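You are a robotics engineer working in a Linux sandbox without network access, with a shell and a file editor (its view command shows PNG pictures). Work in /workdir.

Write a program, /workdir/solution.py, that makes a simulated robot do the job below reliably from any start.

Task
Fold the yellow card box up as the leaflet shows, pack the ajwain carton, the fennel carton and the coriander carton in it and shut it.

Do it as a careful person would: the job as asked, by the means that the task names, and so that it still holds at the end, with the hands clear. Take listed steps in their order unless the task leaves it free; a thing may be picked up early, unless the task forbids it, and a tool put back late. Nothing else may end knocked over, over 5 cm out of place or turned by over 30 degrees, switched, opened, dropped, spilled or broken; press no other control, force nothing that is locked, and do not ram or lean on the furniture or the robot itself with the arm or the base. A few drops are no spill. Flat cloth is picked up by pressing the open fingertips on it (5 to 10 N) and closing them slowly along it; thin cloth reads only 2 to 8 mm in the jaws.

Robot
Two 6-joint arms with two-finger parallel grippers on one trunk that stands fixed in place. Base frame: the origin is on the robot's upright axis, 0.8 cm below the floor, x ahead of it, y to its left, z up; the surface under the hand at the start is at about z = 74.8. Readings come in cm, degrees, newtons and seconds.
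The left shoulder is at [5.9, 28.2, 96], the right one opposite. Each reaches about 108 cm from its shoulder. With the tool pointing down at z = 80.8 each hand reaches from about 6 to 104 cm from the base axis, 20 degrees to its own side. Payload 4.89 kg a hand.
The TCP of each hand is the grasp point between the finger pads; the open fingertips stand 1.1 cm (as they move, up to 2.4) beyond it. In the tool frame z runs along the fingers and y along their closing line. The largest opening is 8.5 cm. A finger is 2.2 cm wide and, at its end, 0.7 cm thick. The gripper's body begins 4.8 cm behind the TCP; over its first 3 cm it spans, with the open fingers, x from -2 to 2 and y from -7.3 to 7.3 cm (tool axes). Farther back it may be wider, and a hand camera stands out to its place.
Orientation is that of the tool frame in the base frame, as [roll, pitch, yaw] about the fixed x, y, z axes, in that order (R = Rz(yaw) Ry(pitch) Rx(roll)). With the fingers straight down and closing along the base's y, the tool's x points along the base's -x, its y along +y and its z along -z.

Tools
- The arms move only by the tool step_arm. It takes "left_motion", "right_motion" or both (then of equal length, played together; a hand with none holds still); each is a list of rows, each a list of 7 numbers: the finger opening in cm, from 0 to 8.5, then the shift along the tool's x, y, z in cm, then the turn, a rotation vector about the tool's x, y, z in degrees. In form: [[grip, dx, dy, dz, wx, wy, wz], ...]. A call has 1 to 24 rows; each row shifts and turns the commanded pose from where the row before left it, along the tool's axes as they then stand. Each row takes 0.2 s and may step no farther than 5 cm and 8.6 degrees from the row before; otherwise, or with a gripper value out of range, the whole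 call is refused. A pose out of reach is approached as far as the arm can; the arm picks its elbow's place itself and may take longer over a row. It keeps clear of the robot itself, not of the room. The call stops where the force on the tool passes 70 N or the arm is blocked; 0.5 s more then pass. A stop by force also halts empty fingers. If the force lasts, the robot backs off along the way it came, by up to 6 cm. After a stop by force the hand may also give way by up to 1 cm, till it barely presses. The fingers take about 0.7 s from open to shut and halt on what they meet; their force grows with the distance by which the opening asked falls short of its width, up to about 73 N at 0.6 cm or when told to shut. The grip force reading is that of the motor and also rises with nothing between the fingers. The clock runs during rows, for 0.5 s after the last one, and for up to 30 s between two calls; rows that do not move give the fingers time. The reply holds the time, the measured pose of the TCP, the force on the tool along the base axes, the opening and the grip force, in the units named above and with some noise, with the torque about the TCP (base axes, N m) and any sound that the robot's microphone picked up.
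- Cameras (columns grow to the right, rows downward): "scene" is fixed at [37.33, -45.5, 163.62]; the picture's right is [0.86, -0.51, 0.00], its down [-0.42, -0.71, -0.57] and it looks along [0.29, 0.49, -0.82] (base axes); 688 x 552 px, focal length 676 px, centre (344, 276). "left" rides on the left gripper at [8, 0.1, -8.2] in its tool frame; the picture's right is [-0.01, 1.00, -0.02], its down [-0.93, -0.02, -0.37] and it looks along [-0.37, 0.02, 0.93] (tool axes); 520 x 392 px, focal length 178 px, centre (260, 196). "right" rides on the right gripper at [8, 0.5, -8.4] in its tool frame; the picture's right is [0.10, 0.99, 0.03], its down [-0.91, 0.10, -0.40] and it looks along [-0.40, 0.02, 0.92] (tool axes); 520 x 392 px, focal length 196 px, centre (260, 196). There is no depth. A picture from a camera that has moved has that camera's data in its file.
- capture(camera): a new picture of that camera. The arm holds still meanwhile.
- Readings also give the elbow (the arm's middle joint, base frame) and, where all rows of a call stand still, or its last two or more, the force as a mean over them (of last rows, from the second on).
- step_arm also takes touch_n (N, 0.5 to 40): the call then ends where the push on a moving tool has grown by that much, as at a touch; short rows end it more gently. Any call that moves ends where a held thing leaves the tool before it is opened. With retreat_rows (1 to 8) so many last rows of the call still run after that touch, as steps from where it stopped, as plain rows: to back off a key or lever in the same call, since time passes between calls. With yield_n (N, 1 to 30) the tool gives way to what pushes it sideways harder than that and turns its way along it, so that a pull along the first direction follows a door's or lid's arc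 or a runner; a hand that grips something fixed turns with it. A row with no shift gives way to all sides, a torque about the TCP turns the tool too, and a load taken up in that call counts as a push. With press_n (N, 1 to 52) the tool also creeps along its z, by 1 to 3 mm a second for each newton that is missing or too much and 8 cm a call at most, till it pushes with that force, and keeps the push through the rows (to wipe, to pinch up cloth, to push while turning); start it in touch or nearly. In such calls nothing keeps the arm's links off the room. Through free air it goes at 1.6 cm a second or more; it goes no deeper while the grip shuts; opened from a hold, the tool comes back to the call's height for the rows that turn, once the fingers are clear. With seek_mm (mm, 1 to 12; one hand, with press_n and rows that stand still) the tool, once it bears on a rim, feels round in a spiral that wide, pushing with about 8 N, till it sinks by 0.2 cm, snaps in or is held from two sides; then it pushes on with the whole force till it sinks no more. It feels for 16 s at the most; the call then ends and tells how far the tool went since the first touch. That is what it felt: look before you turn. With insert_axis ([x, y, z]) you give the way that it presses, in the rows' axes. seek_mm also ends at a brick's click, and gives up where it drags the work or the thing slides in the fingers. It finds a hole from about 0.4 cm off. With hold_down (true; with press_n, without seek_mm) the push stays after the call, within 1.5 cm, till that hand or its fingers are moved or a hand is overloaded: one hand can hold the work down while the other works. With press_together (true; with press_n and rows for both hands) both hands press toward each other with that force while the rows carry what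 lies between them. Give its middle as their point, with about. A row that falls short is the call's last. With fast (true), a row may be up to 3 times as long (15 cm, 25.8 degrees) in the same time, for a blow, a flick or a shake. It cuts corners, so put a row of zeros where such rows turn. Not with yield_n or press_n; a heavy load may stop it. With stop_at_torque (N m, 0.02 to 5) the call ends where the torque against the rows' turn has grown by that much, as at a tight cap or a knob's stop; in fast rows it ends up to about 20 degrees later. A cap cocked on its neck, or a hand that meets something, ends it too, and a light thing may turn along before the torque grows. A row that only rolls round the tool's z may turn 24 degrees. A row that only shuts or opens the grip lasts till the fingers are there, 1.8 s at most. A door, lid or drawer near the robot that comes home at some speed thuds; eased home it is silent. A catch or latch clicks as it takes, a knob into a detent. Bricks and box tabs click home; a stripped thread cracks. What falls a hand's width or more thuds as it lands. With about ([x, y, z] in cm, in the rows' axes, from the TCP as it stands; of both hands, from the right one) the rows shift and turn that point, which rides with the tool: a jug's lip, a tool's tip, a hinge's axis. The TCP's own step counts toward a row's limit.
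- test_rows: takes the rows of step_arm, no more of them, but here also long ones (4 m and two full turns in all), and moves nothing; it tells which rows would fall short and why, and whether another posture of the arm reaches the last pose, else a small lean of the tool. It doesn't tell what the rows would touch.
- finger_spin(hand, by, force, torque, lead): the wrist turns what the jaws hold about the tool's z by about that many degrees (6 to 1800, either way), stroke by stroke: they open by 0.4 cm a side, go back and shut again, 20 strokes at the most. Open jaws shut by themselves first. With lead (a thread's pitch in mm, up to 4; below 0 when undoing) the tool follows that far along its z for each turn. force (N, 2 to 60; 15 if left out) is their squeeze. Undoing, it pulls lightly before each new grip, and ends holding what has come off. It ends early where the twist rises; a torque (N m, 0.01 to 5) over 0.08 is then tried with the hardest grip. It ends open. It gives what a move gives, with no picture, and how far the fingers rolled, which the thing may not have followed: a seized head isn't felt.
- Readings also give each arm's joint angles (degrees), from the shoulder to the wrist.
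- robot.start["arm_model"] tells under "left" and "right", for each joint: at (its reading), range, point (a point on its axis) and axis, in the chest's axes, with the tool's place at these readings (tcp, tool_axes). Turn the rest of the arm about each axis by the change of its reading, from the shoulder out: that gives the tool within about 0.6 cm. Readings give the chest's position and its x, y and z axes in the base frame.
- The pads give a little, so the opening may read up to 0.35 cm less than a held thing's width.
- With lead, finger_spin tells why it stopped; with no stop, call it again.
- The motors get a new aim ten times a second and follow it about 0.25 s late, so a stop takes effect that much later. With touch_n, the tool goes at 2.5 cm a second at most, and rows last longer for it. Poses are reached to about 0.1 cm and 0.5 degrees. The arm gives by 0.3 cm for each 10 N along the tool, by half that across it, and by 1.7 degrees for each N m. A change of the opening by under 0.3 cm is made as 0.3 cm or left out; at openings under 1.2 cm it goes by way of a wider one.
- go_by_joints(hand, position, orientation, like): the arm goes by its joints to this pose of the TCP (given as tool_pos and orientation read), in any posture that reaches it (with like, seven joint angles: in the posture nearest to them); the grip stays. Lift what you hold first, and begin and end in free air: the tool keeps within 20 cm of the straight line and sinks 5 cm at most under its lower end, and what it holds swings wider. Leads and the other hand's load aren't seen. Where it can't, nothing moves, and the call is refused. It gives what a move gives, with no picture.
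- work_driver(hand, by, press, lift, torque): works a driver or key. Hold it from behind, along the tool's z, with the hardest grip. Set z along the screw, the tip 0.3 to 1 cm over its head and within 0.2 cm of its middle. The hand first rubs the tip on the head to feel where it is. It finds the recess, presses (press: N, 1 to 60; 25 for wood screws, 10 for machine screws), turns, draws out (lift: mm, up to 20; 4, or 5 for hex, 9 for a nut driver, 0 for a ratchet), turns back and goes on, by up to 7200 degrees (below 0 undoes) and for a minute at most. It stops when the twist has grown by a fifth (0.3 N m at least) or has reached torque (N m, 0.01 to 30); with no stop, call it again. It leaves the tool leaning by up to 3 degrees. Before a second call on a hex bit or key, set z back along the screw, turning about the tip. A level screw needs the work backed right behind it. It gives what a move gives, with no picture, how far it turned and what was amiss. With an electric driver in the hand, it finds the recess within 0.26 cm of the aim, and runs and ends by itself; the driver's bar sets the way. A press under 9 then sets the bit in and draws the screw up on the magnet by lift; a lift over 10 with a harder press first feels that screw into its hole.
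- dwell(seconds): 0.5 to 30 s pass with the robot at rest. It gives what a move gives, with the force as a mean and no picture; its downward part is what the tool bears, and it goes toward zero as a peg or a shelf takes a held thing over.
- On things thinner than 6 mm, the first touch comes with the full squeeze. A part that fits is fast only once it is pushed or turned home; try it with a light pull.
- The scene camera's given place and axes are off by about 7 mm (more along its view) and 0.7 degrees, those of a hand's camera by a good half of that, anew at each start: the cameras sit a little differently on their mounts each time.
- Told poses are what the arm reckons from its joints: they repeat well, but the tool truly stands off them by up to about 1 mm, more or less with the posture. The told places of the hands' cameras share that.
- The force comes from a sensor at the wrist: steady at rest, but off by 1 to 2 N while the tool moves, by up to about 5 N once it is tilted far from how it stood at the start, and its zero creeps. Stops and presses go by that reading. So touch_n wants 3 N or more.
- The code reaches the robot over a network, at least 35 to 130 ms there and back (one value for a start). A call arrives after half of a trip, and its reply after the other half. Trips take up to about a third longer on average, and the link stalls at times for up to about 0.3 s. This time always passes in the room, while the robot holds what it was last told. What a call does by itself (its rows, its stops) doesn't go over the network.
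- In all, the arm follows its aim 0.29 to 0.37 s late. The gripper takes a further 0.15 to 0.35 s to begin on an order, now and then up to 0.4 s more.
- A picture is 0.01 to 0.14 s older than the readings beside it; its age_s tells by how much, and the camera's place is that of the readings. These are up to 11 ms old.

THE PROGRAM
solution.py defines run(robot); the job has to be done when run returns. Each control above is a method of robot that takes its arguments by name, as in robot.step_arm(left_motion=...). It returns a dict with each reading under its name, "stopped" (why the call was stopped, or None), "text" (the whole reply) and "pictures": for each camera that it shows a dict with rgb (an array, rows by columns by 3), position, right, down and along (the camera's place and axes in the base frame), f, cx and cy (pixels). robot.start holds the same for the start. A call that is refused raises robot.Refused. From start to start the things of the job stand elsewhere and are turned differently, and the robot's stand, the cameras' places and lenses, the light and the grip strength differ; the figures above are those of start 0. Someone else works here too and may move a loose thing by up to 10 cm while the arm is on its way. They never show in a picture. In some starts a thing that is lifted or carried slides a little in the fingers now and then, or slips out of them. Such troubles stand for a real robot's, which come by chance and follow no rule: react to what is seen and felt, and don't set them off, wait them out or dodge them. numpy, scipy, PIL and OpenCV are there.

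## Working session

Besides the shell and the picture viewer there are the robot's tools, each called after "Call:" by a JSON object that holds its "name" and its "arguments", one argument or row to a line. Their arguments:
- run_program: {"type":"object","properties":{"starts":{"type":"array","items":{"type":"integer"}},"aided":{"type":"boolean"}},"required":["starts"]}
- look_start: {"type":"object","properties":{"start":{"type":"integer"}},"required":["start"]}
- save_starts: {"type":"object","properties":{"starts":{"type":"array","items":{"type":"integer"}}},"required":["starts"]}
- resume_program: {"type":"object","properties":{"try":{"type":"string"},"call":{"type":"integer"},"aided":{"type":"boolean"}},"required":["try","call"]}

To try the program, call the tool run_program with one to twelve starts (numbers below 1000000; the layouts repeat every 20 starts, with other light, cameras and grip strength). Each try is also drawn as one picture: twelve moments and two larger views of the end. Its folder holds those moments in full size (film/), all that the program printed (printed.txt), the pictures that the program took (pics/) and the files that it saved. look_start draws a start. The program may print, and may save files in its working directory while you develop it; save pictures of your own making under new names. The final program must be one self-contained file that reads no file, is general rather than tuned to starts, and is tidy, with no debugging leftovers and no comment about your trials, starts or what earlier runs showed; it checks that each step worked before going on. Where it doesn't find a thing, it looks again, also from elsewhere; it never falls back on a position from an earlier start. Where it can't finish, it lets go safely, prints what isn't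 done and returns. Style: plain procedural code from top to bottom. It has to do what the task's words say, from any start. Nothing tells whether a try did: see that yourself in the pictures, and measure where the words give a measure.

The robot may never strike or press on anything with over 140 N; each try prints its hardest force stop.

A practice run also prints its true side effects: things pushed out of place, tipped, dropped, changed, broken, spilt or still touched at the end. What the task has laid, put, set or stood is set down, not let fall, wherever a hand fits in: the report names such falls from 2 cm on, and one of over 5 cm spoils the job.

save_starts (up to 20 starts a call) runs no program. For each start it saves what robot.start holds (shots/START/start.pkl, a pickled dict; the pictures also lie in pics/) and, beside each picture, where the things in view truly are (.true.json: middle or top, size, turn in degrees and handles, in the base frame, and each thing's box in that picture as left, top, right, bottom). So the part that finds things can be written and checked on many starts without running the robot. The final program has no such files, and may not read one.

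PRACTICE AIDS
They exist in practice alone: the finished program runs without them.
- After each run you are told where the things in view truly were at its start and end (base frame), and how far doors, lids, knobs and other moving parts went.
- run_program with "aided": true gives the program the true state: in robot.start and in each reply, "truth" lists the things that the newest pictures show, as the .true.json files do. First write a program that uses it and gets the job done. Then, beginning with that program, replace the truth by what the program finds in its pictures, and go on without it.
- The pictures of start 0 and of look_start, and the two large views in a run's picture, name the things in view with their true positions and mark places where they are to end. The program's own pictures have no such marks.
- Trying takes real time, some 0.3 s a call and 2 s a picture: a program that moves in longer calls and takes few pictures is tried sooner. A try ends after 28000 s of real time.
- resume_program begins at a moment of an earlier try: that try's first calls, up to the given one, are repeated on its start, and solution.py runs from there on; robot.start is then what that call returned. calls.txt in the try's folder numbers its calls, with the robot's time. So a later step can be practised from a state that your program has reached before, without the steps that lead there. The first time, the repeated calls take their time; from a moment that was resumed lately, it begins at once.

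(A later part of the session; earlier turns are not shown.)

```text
truly, parts that move: yellow card box left side turns from 90 (shut) to 0 (open) degrees: 0 at the start, 0 to 136.4 on the way, 89.8 at the end; yellow card box left back ear turns from 90 (shut) to 0 (open) degrees: 0 at the start, -3.9 to 136.9 on the way, 89.4 at the end; yellow card box left front ear turns from 90 (shut) to 0 (open) degrees: -0 at the start, -3.9 to 136.3 on the way, 89.6 at the end; yellow card box back wall turns from 90 (shut) to 0 (open) degrees: -0 at the start, -0.2 to 90.5 on the way, 87.4 at the end; yellow card box front wall turns from 90 (shut) to 0 (open) degrees: -0 at the start, -0 to 96.7 on the way, 89.4 at the end; yellow card box wall top turns from 90 (shut) to 0 (open) degrees: -0 at the start, -0 to 98.6 on the way, 86.8 at the end; yellow card box left lid wing turns from 90 (shut) to 0 (open) degrees: 0 at the start, -0.2 to 151.3 on the way, 88.4 at the end; yellow card box inner wall turns from 90 (shut) to 0 (open) degrees: 0 at the start, 0 to 111.9 on the way, 92.3 at the end
The box is folded, packed and shut.

start 6: the program ran to its end; ended at 665 s after 349 calls; force stops 0; side effects: none; picture: runs/060_start6/film.png
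truly, at the start (base frame, cm): yellow card box middle [66.5, 5.5, 74.7], turned -4.0 degrees; ajwain carton middle [66.1, -24.1, 75.7], turned -17.0 degrees; yellow card box inside top [66.5, 5.7, 74.9], turned -4.0 degrees; fennel carton middle [48.3, -14.8, 75.7], turned -10.0 degrees; coriander carton middle [76.2, -17.0, 75.7], turned 58.0 degrees; yellow card box left side middle [55.0, 6.4, 74.7], turned to 0.0 degrees (shut 90.0, open 0.0); yellow card box left back ear middle [55.9, 17.4, 74.7], turned to 0.0 degrees (shut 90.0, open 0.0); yellow card box back wall middle [67.4, 16.6, 74.7], turned to -0.0 degrees (shut 90.0, open 0.0); yellow card box left front ear middle [54.2, -4.8, 74.7], turned to -0.0 degrees (shut 90.0, open 0.0); yellow card box left lid wing middle [57.7, 28.2, 74.7], turned to 0.0 degrees (shut 90.0, open 0.0); yellow card box front wall middle [65.7, -5.5, 74.7], turned to -0.0 degrees (shut 90.0, open 0.0); yellow card box lid middle [68.2, 27.1, 74.7], turned to 0.0 degrees (shut 90.0, open 0.0); yellow card box wall top middle [65.5, -8.2, 74.7], turned to -0.0 degrees (shut 90.0, open 0.0); yellow card box inner wall middle [65.3, -10.9, 74.7], turned to 0.0 degrees (shut 90.0, open 0.0); yellow card box right side middle [78.1, 4.6, 74.7], turned to 0.0 degrees (shut 90.0, open 0.0); yellow card box right back ear middle [78.9, 15.6, 74.7], turned to 0.0 degrees (shut 90.0, open 0.0)
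truly, at the end (base frame, cm): yellow card box inside top [65.1, 7.1, 74.9], turned 2.0 degrees; yellow card box back wall middle [64.7, 15.7, 77.1], turned to 87.5 degrees (shut 90.0, open 0.0); yellow card box lid middle [65.1, 7.7, 79.2], turned to 94.8 degrees (shut 90.0, open 0.0); yellow card box left lid wing middle [56.4, 7.1, 77.3], turned to 89.4 degrees (shut 90.0, open 0.0); yellow card box left side middle [55.9, 6.6, 77.1], turned to 89.8 degrees (shut 90.0, open 0.0)
truly, parts that move: yellow card box left side turns from 90 (shut) to 0 (open) degrees: 0 at the start, 0 to 135.9 on the way, 89.8 at the end; yellow card box left back ear turns from 90 (shut) to 0 (open) degrees: 0 at the start, -2.9 to 136.4 on the way, 89.4 at the end; yellow card box back wall turns from 90 (shut) to 0 (open) degrees: -0 at the start, -0.1 to 90.5 on the way, 87.5 at the end; yellow card box left front ear turns from 90 (shut) to 0 (open) degrees: -0 at the start, -2.9 to 135.8 on the way, 89.6 at the end; yellow card box left lid wing turns from 90 (shut) to 0 (open) degrees: 0 at the start, -0.2 to 152 on the way, 89.4 at the end; yellow card box front wall turns from 90 (shut) to 0 (open) degrees: -0 at the start, -0 to 95.9 on the way, 89.4 at the end; yellow card box lid turns from 90 (shut) to 0 (open) degrees: 0 at the start, -1.3 to 94.8 on the way, 94.8 at the end; yellow card box wall top turns from 90 (shut) to 0 (open) degrees: -0 at the start, -0 to 98.5 on the way, 89.1 at the end
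The box is folded, packed and shut.

start 9: the program ran to its end; ended at 867 s after 469 calls; force stops 0; side effects: none; picture: runs/060_start9/film.png
truly, at the start (base frame, cm): yellow card box middle [74.2, 10.8, 73.7], turned -10.0 degrees; ajwain carton middle [58.4, -15.4, 74.6], turned -170.0 degrees; yellow card box inside top [74.2, 11.0, 73.9], turned -10.0 degrees; fennel carton middle [83.8, -26.9, 74.6], turned -15.0 degrees; coriander carton middle [66.8, -30.4, 74.6], turned 61.0 degrees; yellow card box left back ear middle [64.8, 23.7, 73.7], turned to 0.0 degrees (shut 90.0, open 0.0); yellow card box left side middle [62.8, 12.8, 73.7], turned to 0.0 degrees (shut 90.0, open 0.0); yellow card box left lid wing middle [67.6, 34.3, 73.7], turned to 0.0 degrees (shut 90.0, open 0.0); yellow card box left front ear middle [60.9, 1.8, 73.7], turned to -0.0 degrees (shut 90.0, open 0.0); yellow card box back wall middle [76.1, 21.7, 73.7], turned to -0.0 degrees (shut 90.0, open 0.0); yellow card box inner wall middle [71.3, -5.4, 73.7], turned to 0.0 degrees (shut 90.0, open 0.0); yellow card box wall top middle [71.8, -2.8, 73.7], turned to -0.0 degrees (shut 90.0, open 0.0); yellow card box lid middle [78.0, 32.1, 73.7], turned to 0.0 degrees (shut 90.0, open 0.0); yellow card box front wall middle [72.3, -0.1, 73.7], turned to -0.0 degrees (shut 90.0, open 0.0); yellow card box right front ear middle [83.6, -2.3, 73.7], turned to -0.0 degrees (shut 90.0, open 0.0)
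truly, at the end (base frame, cm): yellow card box middle [71.0, 2.9, 73.7], turned 7.0 degrees; yellow card box back wall middle [69.9, 11.7, 76.1], turned to 87.1 degrees (shut 90.0, open 0.0); yellow card box wall top middle [72.0, -5.3, 78.5], turned to 88.2 degrees (shut 90.0, open 0.0)
truly, parts that move: yellow card box left back ear turns from 90 (shut) to 0 (open) degrees: 0 at the start, -3.3 to 136 on the way, 89.4 at the end; yellow card box left side turns from 90 (shut) to 0 (open) degrees: 0 at the start, 0 to 136.1 on the way, 89.9 at the end; yellow card box left lid wing turns from 90 (shut) to 0 (open) degrees: 0 at the start, -0.3 to 148.8 on the way, 87.8 at the end; yellow card box left front ear turns from 90 (shut) to 0 (open) degrees: -0 at the start, -3.4 to 136.8 on the way, 89.6 at the end; yellow card box back wall turns from 90 (shut) to 0 (open) degrees: -0 at the start, -0 to 90.5 on the way, 87.1 at the end; yellow card box inner wall turns from 90 (shut) to 0 (open) degrees: 0 at the start, 0 to 108 on the way, 90.9 at the end; yellow card box wall top turns from 90 (shut) to 0 (open) degrees: -0 at the start, -0 to 98.7 on the way, 88.2 at the end; yellow card box lid turns from 90 (shut) to 0 (open) degrees: 0 at the start, -2 to 90.5 on the way, 90.5 at the end
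The box is folded, packed and shut.

start 13: the program ran to its end; ended at 681 s after 349 calls; force stops 0; side effects: none; picture: runs/060_start13/film.png
truly, at the start (base frame, cm): yellow card box middle [60.9, 25.9, 74.3], turned -24.0 degrees; ajwain carton middle [84.9, -6.6, 75.3], turned 125.0 degrees; yellow card box inside top [60.9, 26.0, 74.4], turned -24.0 degrees; fennel carton middle [62.5, -9.9, 75.3], turned 26.0 degrees; coriander carton middle [71.0, 3.5, 75.3], turned -126.0 degrees; yellow card box lid middle [69.6, 45.7, 74.3], turned to 0.0 degrees (shut 90.0, open 0.0); yellow card box back wall middle [65.3, 36.0, 74.3], turned to -0.0 degrees (shut 90.0, open 0.0); yellow card box right lid wing middle [79.4, 41.7, 74.3], turned to 0.0 degrees (shut 90.0, open 0.0); yellow card box left lid wing middle [60.1, 50.2, 74.3], turned to 0.0 degrees (shut 90.0, open 0.0); yellow card box lid flap middle [73.7, 54.9, 74.3], turned to 0.0 degrees (shut 90.0, open 0.0); yellow card box right back ear middle [75.9, 31.3, 74.3], turned to 0.0 degrees (shut 90.0, open 0.0); yellow card box left back ear middle [54.8, 40.6, 74.3], turned to 0.0 degrees (shut 90.0, open 0.0); leaflet middle [96.3, 38.7, 87.4], turned -76.0 degrees; yellow card box right side middle [71.4, 21.2, 74.3], turned to 0.0 degrees (shut 90.0, open 0.0); yellow card box left side middle [50.3, 30.6, 74.3], turned to 0.0 degrees (shut 90.0, open 0.0); yellow card box inner wall middle [54.2, 10.8, 74.3], turned to 0.0 degrees (shut 90.0, open 0.0)
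truly, at the end (base frame, cm): yellow card box inside top [62.6, 20.6, 74.4], turned 4.0 degrees; yellow card box back wall middle [62.1, 29.2, 76.7], turned to 87.5 degrees (shut 90.0, open 0.0); yellow card box lid middle [62.6, 21.1, 78.8], turned to 94.5 degrees (shut 90.0, open 0.0); yellow card box left lid wing middle [53.9, 20.3, 76.9], turned to 88.4 degrees (shut 90.0, open 0.0); yellow card box left side middle [53.5, 19.9, 76.7], turned to 89.7 degrees (shut 90.0, open 0.0); yellow card box right side middle [71.8, 21.0, 76.7], turned to 89.9 degrees (shut 90.0, open 0.0); yellow card box wall top middle [63.1, 12.1, 79.1], turned to 87.7 degrees (shut 90.0, open 0.0); yellow card box lid flap middle [63.1, 12.9, 76.6], turned to 85.2 degrees (shut 90.0, open 0.0); yellow card box inner wall middle [63.1, 12.5, 76.7], turned to 91.5 degrees (shut 90.0, open 0.0); yellow card box front wall middle [63.2, 11.8, 76.7], turned to 89.4 degrees (shut 90.0, open 0.0); leaflet middle [96.3, 38.7, 87.4], turned -76.0 degrees
truly, parts that move: yellow card box lid turns from 90 (shut) to 0 (open) degrees: 0 at the start, -1.3 to 94.5 on the way, 94.5 at the end; yellow card box back wall turns from 90 (shut) to 0 (open) degrees: -0 at the start, -0.5 to 90.5 on the way, 87.5 at the end; yellow card box right lid wing turns from 90 (shut) to 0 (open) degrees: 0 at the start, -0.1 to 151.9 on the way, 88.7 at the end; yellow card box left lid wing turns from 90 (shut) to 0 (open) degrees: 0 at the start, -0.3 to 151.4 on the way, 88.4 at the end; yellow card box lid flap turns from 90 (shut) to 0 (open) degrees: 0 at the start, -42 to 109.5 on the way, 85.2 at the end; yellow card box right back ear turns from 90 (shut) to 0 (open) degrees: 0 at the start, -1.5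 to 137.6 on the way, 89.4 at the end; yellow card box left back ear turns from 90 (shut) to 0 (open) degrees: 0 at the start, -2.7 to 137.5 on the way, 89.4 at the end; yellow card box right side turns from 90 (shut) to 0 (open) degrees: 0 at the start, 0 to 135.1 on the way, 89.9 at the end
The box is folded, packed and shut.

start 33: the program ran to its end; ended at 650 s after 353 calls; force stops 0; side effects: none; picture: runs/060_start33/film.png
truly, at the start (base frame, cm): yellow card box middle [60.9, 25.9, 74.3], turned -24.0 degrees; ajwain carton middle [84.9, -6.6, 75.3], turned 125.0 degrees; yellow card box inside top [60.9, 26.0, 74.4], turned -24.0 degrees; fennel carton middle [62.5, -9.9, 75.3], turned 26.0 degrees; coriander carton middle [71.0, 3.5, 75.3], turned -126.0 degrees; yellow card box left back ear middle [54.8, 40.6, 74.3], turned to 0.0 degrees (shut 90.0, open 0.0); yellow card box back wall middle [65.3, 36.0, 74.3], turned to -0.0 degrees (shut 90.0, open 0.0); yellow card box left lid wing middle [60.1, 50.2, 74.3], turned to 0.0 degrees (shut 90.0, open 0.0); yellow card box lid middle [69.6, 45.7, 74.3], turned to 0.0 degrees (shut 90.0, open 0.0); yellow card box left side middle [50.3, 30.6, 74.3], turned to 0.0 degrees (shut 90.0, open 0.0); yellow card box lid flap middle [73.7, 54.9, 74.3], turned to 0.0 degrees (shut 90.0, open 0.0); yellow card box right back ear middle [75.9, 31.3, 74.3], turned to 0.0 degrees (shut 90.0, open 0.0); yellow card box right lid wing middle [79.4, 41.7, 74.3], turned to 0.0 degrees (shut 90.0, open 0.0); yellow card box inner wall middle [54.2, 10.8, 74.3], turned to 0.0 degrees (shut 90.0, open 0.0); yellow card box right side middle [71.4, 21.2, 74.3], turned to 0.0 degrees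 (shut 90.0, open 0.0); yellow card box wall top middle [55.3, 13.2, 74.3], turned to -0.0 degrees (shut 90.0, open 0.0)
truly, at the end (base frame, cm): yellow card box back wall middle [61.0, 29.7, 76.7], turned to 87.5 degrees (shut 90.0, open 0.0); yellow card box lid middle [61.0, 21.6, 78.7], turned to 94.8 degrees (shut 90.0, open 0.0); yellow card box left lid wing middle [52.3, 21.4, 76.9], turned to 88.2 degrees (shut 90.0, open 0.0); yellow card box left side middle [51.9, 20.9, 76.7], turned to 89.9 degrees (shut 90.0, open 0.0); yellow card box right side middle [70.2, 20.9, 76.7], turned to 89.9 degrees (shut 90.0, open 0.0); yellow card box wall top middle [61.0, 12.5, 79.1], turned to 86.0 degrees (shut 90.0, open 0.0); yellow card box inner wall middle [61.0, 12.9, 76.8], turned to 93.2 degrees (shut 90.0, open 0.0); yellow card box front wall middle [61.0, 12.2, 76.7], turned to 89.4 degrees (shut 90.0, open 0.0); leaflet middle [96.3, 38.7, 87.4], turned -76.0 degrees
truly, parts that move: yellow card box left back ear turns from 90 (shut) to 0 (open) degrees: 0 at the start, -3.9 to 138 on the way, 89.4 at the end; yellow card box back wall turns from 90 (shut) to 0 (open) degrees: -0 at the start, -1.6 to 90.5 on the way, 87.5 at the end; yellow card box left lid wing turns from 90 (shut) to 0 (open) degrees: 0 at the start, -0.5 to 151.8 on the way, 88.2 at the end; yellow card box lid turns from 90 (shut) to 0 (open) degrees: 0 at the start, -1.8 to 94.8 on the way, 94.8 at the end; yellow card box left side turns from 90 (shut) to 0 (open) degrees: 0 at the start, 0 to 136.4 on the way, 89.9 at the end; yellow card box lid flap turns from 90 (shut) to 0 (open) degrees: 0 at the start, -43 to 108.5 on the way, 84.9 at the end; yellow card box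 right back ear turns from 90 (shut) to 0 (open) degrees: 0 at the start, -2.2 to 136.6 on the way, 89.5 at the end; yellow card box right lid wing turns from 90 (shut) to 0 (open) degrees: 0 at the start, -0.1 to 151.6 on the way, 88.1 at the end
The box is folded, packed and shut.

start 66: the program ran to its end; ended at 643 s after 335 calls; force stops 0; side effects: none; picture: runs/060_start66/film.png
truly, at the start (base frame, cm): yellow card box middle [66.5, 5.5, 74.7], turned -4.0 degrees; ajwain carton middle [66.1, -24.1, 75.7], turned -17.0 degrees; yellow card box inside top [66.6, 5.7, 74.9], turned -4.0 degrees; fennel carton middle [48.3, -14.8, 75.7], turned -10.0 degrees; coriander carton middle [76.2, -17.1, 75.7], turned 58.0 degrees; yellow card box back wall middle [67.4, 16.6, 74.7], turned to -0.0 degrees (shut 90.0, open 0.0); yellow card box lid middle [68.2, 27.1, 74.7], turned to 0.0 degrees (shut 90.0, open 0.0); yellow card box left back ear middle [55.9, 17.4, 74.7], turned to 0.0 degrees (shut 90.0, open 0.0); yellow card box right back ear middle [78.9, 15.6, 74.7], turned to 0.0 degrees (shut 90.0, open 0.0); yellow card box left lid wing middle [57.7, 28.2, 74.7], turned to 0.0 degrees (shut 90.0, open 0.0); yellow card box inner wall middle [65.3, -10.9, 74.7], turned to 0.0 degrees (shut 90.0, open 0.0); yellow card box right lid wing middle [78.7, 26.6, 74.7], turned to 0.0 degrees (shut 90.0, open 0.0); yellow card box wall top middle [65.5, -8.3, 74.7], turned to -0.0 degrees (shut 90.0, open 0.0); yellow card box left side middle [55.0, 6.4, 74.7], turned to 0.0 degrees (shut 90.0, open 0.0); yellow card box right side middle [78.1, 4.6, 74.7], turned to 0.0 degrees (shut 90.0, open 0.0); yellow card box lid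 flap middle [69.0, 37.2, 74.7], turned to 0.0 degrees (shut 90.0, open 0.0)
truly, at the end (base frame, cm): yellow card box inside top [58.9, 6.5, 74.9], turned -7.0 degrees; yellow card box back wall middle [59.9, 15.0, 77.1], turned to 87.4 degrees (shut 90.0, open 0.0); yellow card box lid middle [58.9, 7.0, 79.4], turned to 93.5 degrees (shut 90.0, open 0.0); yellow card box left lid wing middle [50.2, 7.8, 77.5], turned to 88.0 degrees (shut 90.0, open 0.0); yellow card box left side middle [49.8, 7.4, 77.1], turned to 90.2 degrees (shut 90.0, open 0.0)
truly, parts that move: yellow card box back wall turns from 90 (shut) to 0 (open) degrees: -0 at the start, -0.1 to 90.5 on the way, 87.4 at the end; yellow card box lid turns from 90 (shut) to 0 (open) degrees: 0 at the start, -1.3 to 93.5 on the way, 93.5 at the end; yellow card box left back ear turns from 90 (shut) to 0 (open) degrees: 0 at the start, -2.9 to 137.5 on the way, 89.4 at the end; yellow card box right back ear turns from 90 (shut) to 0 (open) degrees: 0 at the start, -2.1 to 135.5 on the way, 89.6 at the end; yellow card box left lid wing turns from 90 (shut) to 0 (open) degrees: 0 at the start, -0.4 to 151.8 on the way, 88 at the end; yellow card box inner wall turns from 90 (shut) to 0 (open) degrees: 0 at the start, 0 to 108.7 on the way, 90.4 at the end; yellow card box right lid wing turns from 90 (shut) to 0 (open) degrees: 0 at the start, -0.1 to 152 on the way, 89.5 at the end; yellow card box wall top turns from 90 (shut) to 0 (open) degrees: -0 at the start, -0 to 98.3 on the way, 88.8 at the end
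The box is folded, packed and shut.

start 28: the program ran to its end; ended at 916 s after 536 calls; force stops 0; side effects: none; picture: runs/060_start28/film.png
truly, at the start (base frame, cm): yellow card box middle [57.6, 18.3, 73.7], turned 58.0 degrees; ajwain carton middle [72.4, -4.1, 74.8], turned 128.0 degrees; yellow card box inside top [57.5, 18.4, 73.9], turned 58.0 degrees; fennel carton middle [55.9, -20.1, 74.8], turned -97.0 degrees; coriander carton middle [58.6, -6.3, 74.8], turned -120.0 degrees; yellow card box right side middle [63.7, 28.1, 73.7], turned to 0.0 degrees (shut 90.0, open 0.0); yellow card box right front ear middle [73.3, 22.2, 73.7], turned to -0.0 degrees (shut 90.0, open 0.0); leaflet middle [93.5, 34.9, 86.8], turned -89.0 degrees; yellow card box right back ear middle [54.3, 33.9, 73.7], turned to 0.0 degrees (shut 90.0, open 0.0); yellow card box front wall middle [67.1, 12.5, 73.7], turned to -0.0 degrees (shut 90.0, open 0.0); yellow card box wall top middle [69.4, 11.0, 73.7], turned to -0.0 degrees (shut 90.0, open 0.0); yellow card box inner wall middle [71.7, 9.6, 73.7], turned to -0.0 degrees (shut 90.0, open 0.0); yellow card box back wall middle [48.2, 24.1, 73.7], turned to -0.0 degrees (shut 90.0, open 0.0); yellow card box right lid wing middle [44.5, 38.8, 73.7], turned to 0.0 degrees (shut 90.0, open 0.0); yellow card box left front ear middle [61.1, 2.6, 73.7], turned to -0.0 degrees (shut 90.0, open 0.0); yellow card box lid middle [39.2, 29.6, 73.7], turned to -0.0 degrees (shut 90.0, open 0.0)
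truly, at the end (base frame, cm): yellow card box middle [55.1, 24.2, 73.7], turned 9.0 degrees; ajwain carton middle [72.4, -4.1, 74.8], turned 128.0 degrees; yellow card box inside top [55.0, 24.4, 73.9], turned 9.0 degrees; fennel carton middle [55.9, -20.1, 74.8], turned -97.0 degrees; coriander carton middle [58.6, -6.3, 74.8], turned -120.0 degrees; yellow card box right back ear middle [60.7, 34.6, 76.6], turned to 68.3 degrees (shut 90.0, open 0.0); yellow card box left back ear middle [46.4, 32.2, 76.7], turned to 69.3 degrees (shut 90.0, open 0.0); yellow card box back wall middle [53.3, 35.2, 73.7], turned to -0.0 degrees (shut 90.0, open 0.0); yellow card box right side middle [64.6, 25.8, 76.1], turned to 77.3 degrees (shut 90.0, open 0.0); yellow card box lid middle [51.6, 45.6, 73.7], turned to 0.0 degrees (shut 90.0, open 0.0); yellow card box right lid wing middle [62.0, 47.6, 73.7], turned to 0.1 degrees (shut 90.0, open 0.0); yellow card box left side middle [45.5, 22.7, 76.1], turned to 76.0 degrees (shut 90.0, open 0.0); yellow card box left lid wing middle [41.1, 44.2, 73.7], turned to 0.0 degrees (shut 90.0, open 0.0); yellow card box right front ear middle [63.7, 15.8, 76.6], turned to 61.2 degrees (shut 90.0, open 0.0); yellow card box lid flap middle [50.0, 55.6, 73.7], turned to 0.0 degrees (shut 90.0, open 0.0); yellow card box left front ear middle [49.6, 13.8, 76.7], turned to 68.0 degrees (shut 90.0, open 0.0)
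truly, parts that move: yellow card box right side turns from 90 (shut) to 0 (open) degrees: 0 at the start, -0.1 to 136 on the way, 77.3 at the end; yellow card box right front ear turns from 90 (shut) to 0 (open) degrees: -0 at the start, -3.1 to 136.6 on the way, 61.2 at the end; yellow card box right back ear turns from 90 (shut) to 0 (open) degrees: 0 at the start, -3.1 to 135.8 on the way, 68.3 at the end; yellow card box front wall turns from 90 (shut) to 0 (open) degrees: -0 at the start, -0 to 97.8 on the way, 18.1 at the end; yellow card box wall top turns from 90 (shut) to 0 (open) degrees: -0 at the start, -0 to 42.4 on the way, 18.6 at the end; yellow card box inner wall turns from 90 (shut) to 0 (open) degrees: -0 at the start, -0.7 to 13.9 on the way, -0.5 at the end; yellow card box back wall turns from 90 (shut) to 0 (open) degrees: -0 at the start, -0.1 to 0.2 on the way, -0 at the end; yellow card box right lid wing turns from 90 (shut) to 0 (open) degrees: 0 at the start, 0 to 0.1 on the way, 0.1 at the end
While trying to fold the front wall: the tabs of the inner wall do not click home.
While trying to fold the front wall: the tabs of the inner wall do not click home.
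While trying to fold the front wall: the tabs of the inner wall do not click home.
While trying to fold the front wall: the tabs of the inner wall do not click home.
Not done: fold the front wall, fold the back wall, fold the wings and the flap, pack the cartons, shut the lid.

start 24: the program ran to its end; ended at 762 s after 433 calls; force stops 0; side effects: none; picture: runs/060_start24/film.png
truly, at the start (base frame, cm): yellow card box middle [65.1, 18.0, 74.5], turned 57.0 degrees; ajwain carton middle [53.3, -6.6, 75.6], turned 34.0 degrees; yellow card box inside top [65.0, 18.1, 74.7], turned 57.0 degrees; fennel carton middle [70.8, -9.4, 75.6], turned 157.0 degrees; coriander carton middle [53.0, -27.7, 75.6], turned 162.0 degrees; yellow card box right back ear middle [62.2, 33.7, 74.5], turned to 0.0 degrees (shut 90.0, open 0.0); yellow card box right side middle [71.4, 27.7, 74.5], turned to -0.0 degrees (shut 90.0, open 0.0); yellow card box right lid wing middle [52.5, 38.8, 74.5], turned to 0.0 degrees (shut 90.0, open 0.0); yellow card box right front ear middle [80.8, 21.6, 74.5], turned to -0.0 degrees (shut 90.0, open 0.0); yellow card box back wall middle [55.8, 24.0, 74.5], turned to -0.0 degrees (shut 90.0, open 0.0); yellow card box lid middle [47.0, 29.8, 74.5], turned to -0.0 degrees (shut 90.0, open 0.0); yellow card box left front ear middle [68.3, 2.2, 74.5], turned to -0.0 degrees (shut 90.0, open 0.0); yellow card box front wall middle [74.4, 12.0, 74.5], turned to -0.0 degrees (shut 90.0, open 0.0); leaflet middle [97.9, 18.6, 87.7], turned -81.0 degrees; yellow card box left side middle [58.8, 8.3, 74.5], turned to 0.0 degrees (shut 90.0, open 0.0); yellow card box wall top middle [76.7, 10.5, 74.5], turned to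 -0.0 degrees (shut 90.0, open 0.0)
truly, at the end (base frame, cm): yellow card box inside top [62.6, 17.5, 74.7], turned 6.0 degrees; yellow card box back wall middle [61.6, 26.0, 77.0], turned to 87.5 degrees (shut 90.0, open 0.0); yellow card box lid middle [62.5, 18.0, 79.0], turned to 94.8 degrees (shut 90.0, open 0.0); yellow card box left lid wing middle [53.9, 16.8, 77.1], turned to 89.3 degrees (shut 90.0, open 0.0); yellow card box left side middle [53.5, 16.3, 77.0], turned to 89.7 degrees (shut 90.0, open 0.0); yellow card box right side middle [71.7, 18.3, 77.0], turned to 89.7 degrees (shut 90.0, open 0.0); yellow card box wall top middle [63.5, 9.0, 79.3], turned to 89.6 degrees (shut 90.0, open 0.0); yellow card box inner wall middle [63.4, 9.4, 77.0], turned to 89.6 degrees (shut 90.0, open 0.0); yellow card box front wall middle [63.5, 8.7, 77.0], turned to 89.4 degrees (shut 90.0, open 0.0)
truly, parts that move: yellow card box right back ear turns from 90 (shut) to 0 (open) degrees: 0 at the start, -1.1 to 136 on the way, 89.4 at the end; yellow card box right side turns from 90 (shut) to 0 (open) degrees: -0 at the start, -0 to 134.8 on the way, 89.7 at the end; yellow card box right lid wing turns from 90 (shut) to 0 (open) degrees: 0 at the start, -0.3 to 151.7 on the way, 89 at the end; yellow card box right front ear turns from 90 (shut) to 0 (open) degrees: -0 at the start, -1.1 to 136 on the way, 89.6 at the end; yellow card box back wall turns from 90 (shut) to 0 (open) degrees: -0 at the start, -0 to 90.5 on the way, 87.5 at the end; yellow card box lid turns from 90 (shut) to 0 (open) degrees: -0 at the start, -1.3 to 94.8 on the way, 94.8 at the end; yellow card box left front ear turns from 90 (shut) to 0 (open) degrees: -0 at the start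, -3.5 to 135.4 on the way, 89.6 at the end; yellow card box front wall turns from 90 (shut) to 0 (open) degrees: -0 at the start, -0 to 96.5 on the way, 89.4 at the end
The box is folded, packed and shut.

start 31: the program ran to its end; ended at 682 s after 365 calls; force stops 0; side effects: none; picture: runs/060_start31/film.png
truly, at the start (base frame, cm): yellow card box middle [60.5, 13.1, 74.9], turned -177.0 degrees; ajwain carton middle [77.3, -26.3, 76.0], turned 26.0 degrees; yellow card box inside top [60.5, 12.9, 75.1], turned -177.0 degrees; fennel carton middle [56.8, -31.1, 76.0], turned -112.0 degrees; coriander carton middle [41.3, -34.1, 76.0], turned -66.0 degrees; yellow card box front wall middle [59.8, 24.1, 74.9], turned to -0.0 degrees (shut 90.0, open 0.0); yellow card box wall top middle [59.7, 26.8, 74.9], turned to -0.0 degrees (shut 90.0, open 0.0); yellow card box inner wall middle [59.5, 29.5, 74.9], turned to 0.0 degrees (shut 90.0, open 0.0); yellow card box right front ear middle [48.3, 23.6, 74.9], turned to -0.0 degrees (shut 90.0, open 0.0); yellow card box right side middle [48.9, 12.4, 74.9], turned to 0.0 degrees (shut 90.0, open 0.0); yellow card box left front ear middle [71.3, 25.0, 74.9], turned to -0.0 degrees (shut 90.0, open 0.0); yellow card box left side middle [72.0, 13.8, 74.9], turned to 0.0 degrees (shut 90.0, open 0.0); yellow card box back wall middle [61.2, 2.0, 74.9], turned to -0.0 degrees (shut 90.0, open 0.0); yellow card box right back ear middle [49.6, 1.4, 74.9], turned to 0.0 degrees (shut 90.0, open 0.0); yellow card box left back ear middle [72.7, 2.8, 74.9], turned to 0.0 degrees (shut 90.0, open 0.0); yellow card box lid flap middle [62.4, -18.6, 74.9], turned to 0.0 degrees (shut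 90.0, open 0.0)
truly, at the end (base frame, cm): yellow card box middle [57.6, 23.2, 74.9], turned -5.0 degrees; ajwain carton middle [77.3, -26.3, 76.0], turned 26.0 degrees; yellow card box inside top [57.6, 23.4, 75.1], turned -5.0 degrees; fennel carton middle [56.8, -31.1, 76.0], turned -112.0 degrees; coriander carton middle [41.3, -34.1, 76.0], turned -66.0 degrees; yellow card box right back ear middle [64.9, 31.8, 77.3], turned to 70.8 degrees (shut 90.0, open 0.0); yellow card box left back ear middle [51.7, 33.0, 77.3], turned to 69.8 degrees (shut 90.0, open 0.0); yellow card box back wall middle [58.5, 34.2, 75.2], turned to 7.2 degrees (shut 90.0, open 0.0); yellow card box right lid wing middle [68.5, 44.1, 78.1], turned to 77.0 degrees (shut 90.0, open 0.0); yellow card box left lid wing middle [50.7, 45.6, 78.1], turned to 89.5 degrees (shut 90.0, open 0.0); yellow card box lid middle [59.4, 44.7, 76.3], turned to -2.0 degrees (shut 90.0, open 0.0); yellow card box right side middle [66.7, 22.5, 77.3], turned to 90.0 degrees (shut 90.0, open 0.0); yellow card box left side middle [48.5, 24.0, 77.3], turned to 89.5 degrees (shut 90.0, open 0.0); yellow card box wall top middle [56.9, 14.9, 79.7], turned to 89.1 degrees (shut 90.0, open 0.0); yellow card box inner wall middle [56.9, 15.3, 77.4], turned to 90.0 degrees (shut 90.0, open 0.0); yellow card box front wall middle [56.9, 14.6, 77.3], turned to 89.4 degrees (shut 90.0, open 0.0)
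truly, parts that move: yellow card box front wall turns from 90 (shut) to 0 (open) degrees: -0 at the start, -0.1 to 95.7 on the way, 89.4 at the end; yellow card box wall top turns from 90 (shut) to 0 (open) degrees: -0 at the start, -0 to 98.3 on the way, 89.1 at the end; yellow card box inner wall turns from 90 (shut) to 0 (open) degrees: 0 at the start, -0.1 to 99.1 on the way, 90 at the end; yellow card box right front ear turns from 90 (shut) to 0 (open) degrees: -0 at the start, -1.7 to 135 on the way, 89.6 at the end; yellow card box right side turns from 90 (shut) to 0 (open) degrees: 0 at the start, 0 to 135.1 on the way, 90 at the end; yellow card box left front ear turns from 90 (shut) to 0 (open) degrees: -0 at the start, -1 to 137.6 on the way, 89.6 at the end; yellow card box left side turns from 90 (shut) to 0 (open) degrees: 0 at the start, -0.1 to 134.7 on the way, 89.5 at the end; yellow card box back wall turns from 90 (shut) to 0 (open) degrees: -0 at the start, -2.1 to 90.4 on the way, 7.2 at the end
While trying to fold the wings and the flap: a move was cut short: out of reach, approached as far as the arm can: row 20 (row 20: joint 6 at its end (1 is at the shoulder); short by 0.6 cm and 7.0 degrees).
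While trying to fold the wings and the flap: a move was cut short: out of reach, approached as far as the arm can: row 19 (row 19: joint 6 at its end (1 is at the shoulder); short by 0.5 cm and 4.0 degrees).
While trying to fold the wings and the flap: a move was cut short: out of reach, approached as far as the arm can: row 15 (row 15: joint 6 at its end (1 is at the shoulder); short by 0.3 cm and 4.0 degrees).
While trying to fold the wings and the flap: a move was cut short: out of reach, approached as far as the arm can: row 15 (row 15: joint 6 at its end (1 is at the shoulder); short by 0.4 cm and 4.0 degrees).
Not done: fold the wings and the flap, pack the cartons, shut the lid.
```

```bash
cd /workdir; ./sm 60 | cut -c1-600; for d in runs/060_*; do echo "--- $d"; awk '/pinched/{f=1} /== 6/{f=0} f' $d/log.txt | grep -v -E "changed by as much|held thing" | sed -E 's/ r -?[0-9.]+ / /; s/\|.*//' | cut -c1-100 | head -9 | tr '\n' ';'; echo; done
```

```text
start6: == done t=654.3;
start9: == done t=854.8;
start11: == done t=863.3;
start13: == done t=669.7;
start16: == done t=673.8;
start17: == done t=635.8;
start19: == done t=702.6;
start24: == done t=752.2;
start28: AGAIN RuntimeError('the tabs of the inner wall do not click home') ['fold_front:1176'];AGAIN RuntimeError('the tabs of the inner wall do not click home') ['fold_front:1176'];AGAIN RuntimeError('the tabs of the inner wall do not click home') ['fold_front:1176'];AGAIN RuntimeError('the tabs of the inner wall do not click home') ['fold_front:1176'];FAIL;
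start31: AGAIN RuntimeError('a move was cut short: out of reach, : row 20 (row 20: joint 6 at its end (1 is at the shoulder); short by 0.6 cm and 7.0 degrees)') ['fold_lid:1297', 'insist:1004', 'twist_panel:1284', 'go:155'];AGAIN RuntimeError('a move was cut short: out of reach, : row 19 (row 19: joint 6 at its end (1 is at the shoulder); short by 0.5 cm and 4.0 degrees)') ['fold_lid:1297', 'insist:1004', 'twist_panel:1284', 'go:155'];AGAIN RuntimeError('a move was cut short: out of reach, : row 15 (row 15: joint 6 at its end (1 is at the shoulder); short by 0.3 cm and 4.0 degrees)') ['fold_li
start33: == done t=639.6;
start66: == done t=632.8;
--- runs/060_start11
479 pinched -5.84 1.60 g3.0 F1,1,4 wt=98 iw=49 ns=90 ;488 shut 270 -7.89 1.94 g0.9 F3,3,0 wt=71 iw=109 ;TEXT ['heard: click, click'];489 back 90 -7.88 2.11 g1.0 F-2,0,4 wt=82 iw=98 ;492 released -8.04 9.02 g4.0 F1,-1,-0  ;494 pressed -7.97 4.98 g0.0 F-6,-2,26 wt=90 iw=89 ;
--- runs/060_start13
320 pinched -5.94 1.88 g2.8 F1,-1,7 wt=98 iw=50 ns=90 ;330 shut 270 -7.73 2.38 g0.9 F1,2,5 wt=65 iw=114 ;TEXT ['heard: click, click'];333 back 90 -7.69 2.58 g1.0 F-6,-2,8 wt=88 iw=92 ;335 released -7.92 8.97 g4.0 F0,-1,0  ;337 pressed -7.81 5.07 g0.0 F-4,-3,24 iw=90 ;
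--- runs/060_start16
346 pinched -5.94 1.85 g3.0 F2,2,5 wt=98 iw=50 ;356 shut 450 -7.83 2.34 g0.9 F-0,-1,5 wt=64 iw=116 ;TEXT ['heard: click, click'];358 back 270 -7.82 2.19 g1.0 F5,-0,2 wt=87 iw=93 ;360 released -7.95 8.96 g4.0 F0,0,-0  ;362 pressed -7.84 5.04 g0.0 F-4,-1,20 iw=90 ;
--- runs/060_start17
276 pinched -5.86 1.78 g2.9 F0,0,6 wt=98 iw=49 ;286 shut 450 -7.84 2.45 g0.9 F-2,0,5 wt=60 iw=119 ;TEXT ['heard: click, click'];288 back 270 -7.84 2.29 g1.0 F7,0,2 wt=82 iw=99 ;290 released -8.00 9.16 g4.0 F1,-1,-0  ;292 pressed -7.87 5.08 g0.0 F-6,-1,22 wt=86 iw=93 ;
--- runs/060_start19
368 pinched -5.94 1.83 g2.8 F1,2,6 wt=98 iw=52 ;382 shut 630 -7.80 2.07 g0.9 F2,3,-0 wt=68 iw=112 ;TEXT ['heard: click, click'];384 back 450 -7.81 2.24 g1.0 F-2,-0,3 wt=84 iw=97 ;386 released -8.01 9.01 g4.0 F0,0,-0  ;388 pressed -7.86 5.06 g0.0 F-4,-0,22 wt=87 iw=92 ;
--- runs/060_start24
418 pinched -5.97 1.64 g2.9 F-1,0,3 wt=97 iw=52 ns=90 ;426 shut 270 -7.69 1.96 g1.1 F-0,0,0 wt=80 iw=99 ;TEXT ['heard: click, click'];429 back 90 -7.82 1.93 g1.1 F-0,1,-1  ;431 released -7.98 9.05 g4.0 F0,0,-1  ;433 pressed -7.94 5.05 g0.0 F-5,-1,23 wt=90 iw=89 ;
--- runs/060_start28
320 pinched -6.03 1.45 g2.9 F-1,1,0  ;327 shut 270 -8.11 1.81 g0.5 F-0,1,-0  ;328 back 90 -8.11 1.78 g0.5 F-1,-0,-0  ;330 back -90 -8.10 1.79 g0.5 F-0,1,-0  ;331 back -270 -8.11 1.75 g0.5 F-0,1,0  ;332 back -450 -8.11 1.80 g0.5 F-0,1,-0  ;334 back -630 -8.10 1.82 g0.5 F-1,1,0  ;336 released -7.99 9.11 g4.0 F-0,1,-1  ;338 pressed -8.01 3.90 g0.0 F-1,0,1  ;
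--- runs/060_start31
430 pinched -6.06 1.76 g2.8 F1,-1,5 wt=98 iw=50 ;TEXT ['heard: click, click'];439 shut 270 -7.84 2.11 g1.0 F2,-1,-0 wt=81 iw=99 ;442 released -8.02 8.98 g4.0 F0,-1,-0  ;444 pressed -7.90 4.95 g0.0 F-3,-3,20 wt=90 iw=90 ;
--- runs/060_start33
311 pinched -5.94 1.77 g2.8 F0,2,4 wt=98 iw=50 ;322 shut 450 -7.85 2.36 g0.9 F1,1,3 wt=61 iw=119 ;TEXT ['heard: click, click'];323 back 270 -7.88 2.12 g0.9 F5,0,-0 wt=80 iw=101 ;326 released -8.01 9.10 g4.0 F-0,-1,-1  ;328 pressed -7.86 5.02 g0.0 F-3,-1,20 wt=86 iw=93 ;
--- runs/060_start6
319 pinched -5.93 1.73 g2.8 F1,2,4 wt=98 iw=50 ;328 shut 270 -7.82 2.14 g0.9 F-1,-0,4 wt=63 iw=117 ;TEXT ['heard: click, click'];330 back 90 -7.81 2.22 g1.0 F-4,-1,4 wt=87 iw=94 ;332 released -7.98 9.05 g4.0 F-0,-0,-0  ;334 pressed -7.87 5.13 g0.0 F-6,-1,25 wt=91 iw=88 ;
--- runs/060_start66
290 pinched -5.95 1.71 g2.8 F1,0,4 wt=98 iw=50 ;299 shut 270 -7.77 2.15 g0.9 F3,2,5 wt=72 iw=109 ;TEXT ['heard: click, click'];301 back 90 -7.86 2.35 g1.0 F-5,-3,8 wt=81 iw=99 ;304 released -7.96 9.01 g4.0 F-1,0,-1  ;306 pressed -7.85 5.04 g0.0 F-5,-2,25 wt=89 iw=90 ;
--- runs/060_start9
501 pinched -5.89 1.73 g2.9 F0,0,5 wt=98 iw=51 ;512 shut 450 -7.80 2.27 g1.0 F-1,-1,5 wt=72 iw=108 ;TEXT ['heard: click, click'];514 back 270 -7.84 2.11 g1.0 F4,0,0 wt=84 iw=96 ;516 released -7.98 9.07 g4.0 F0,-0,0  ;518 pressed -7.96 5.04 g0.0 F-6,-1,22 wt=88 iw=91 ;
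```

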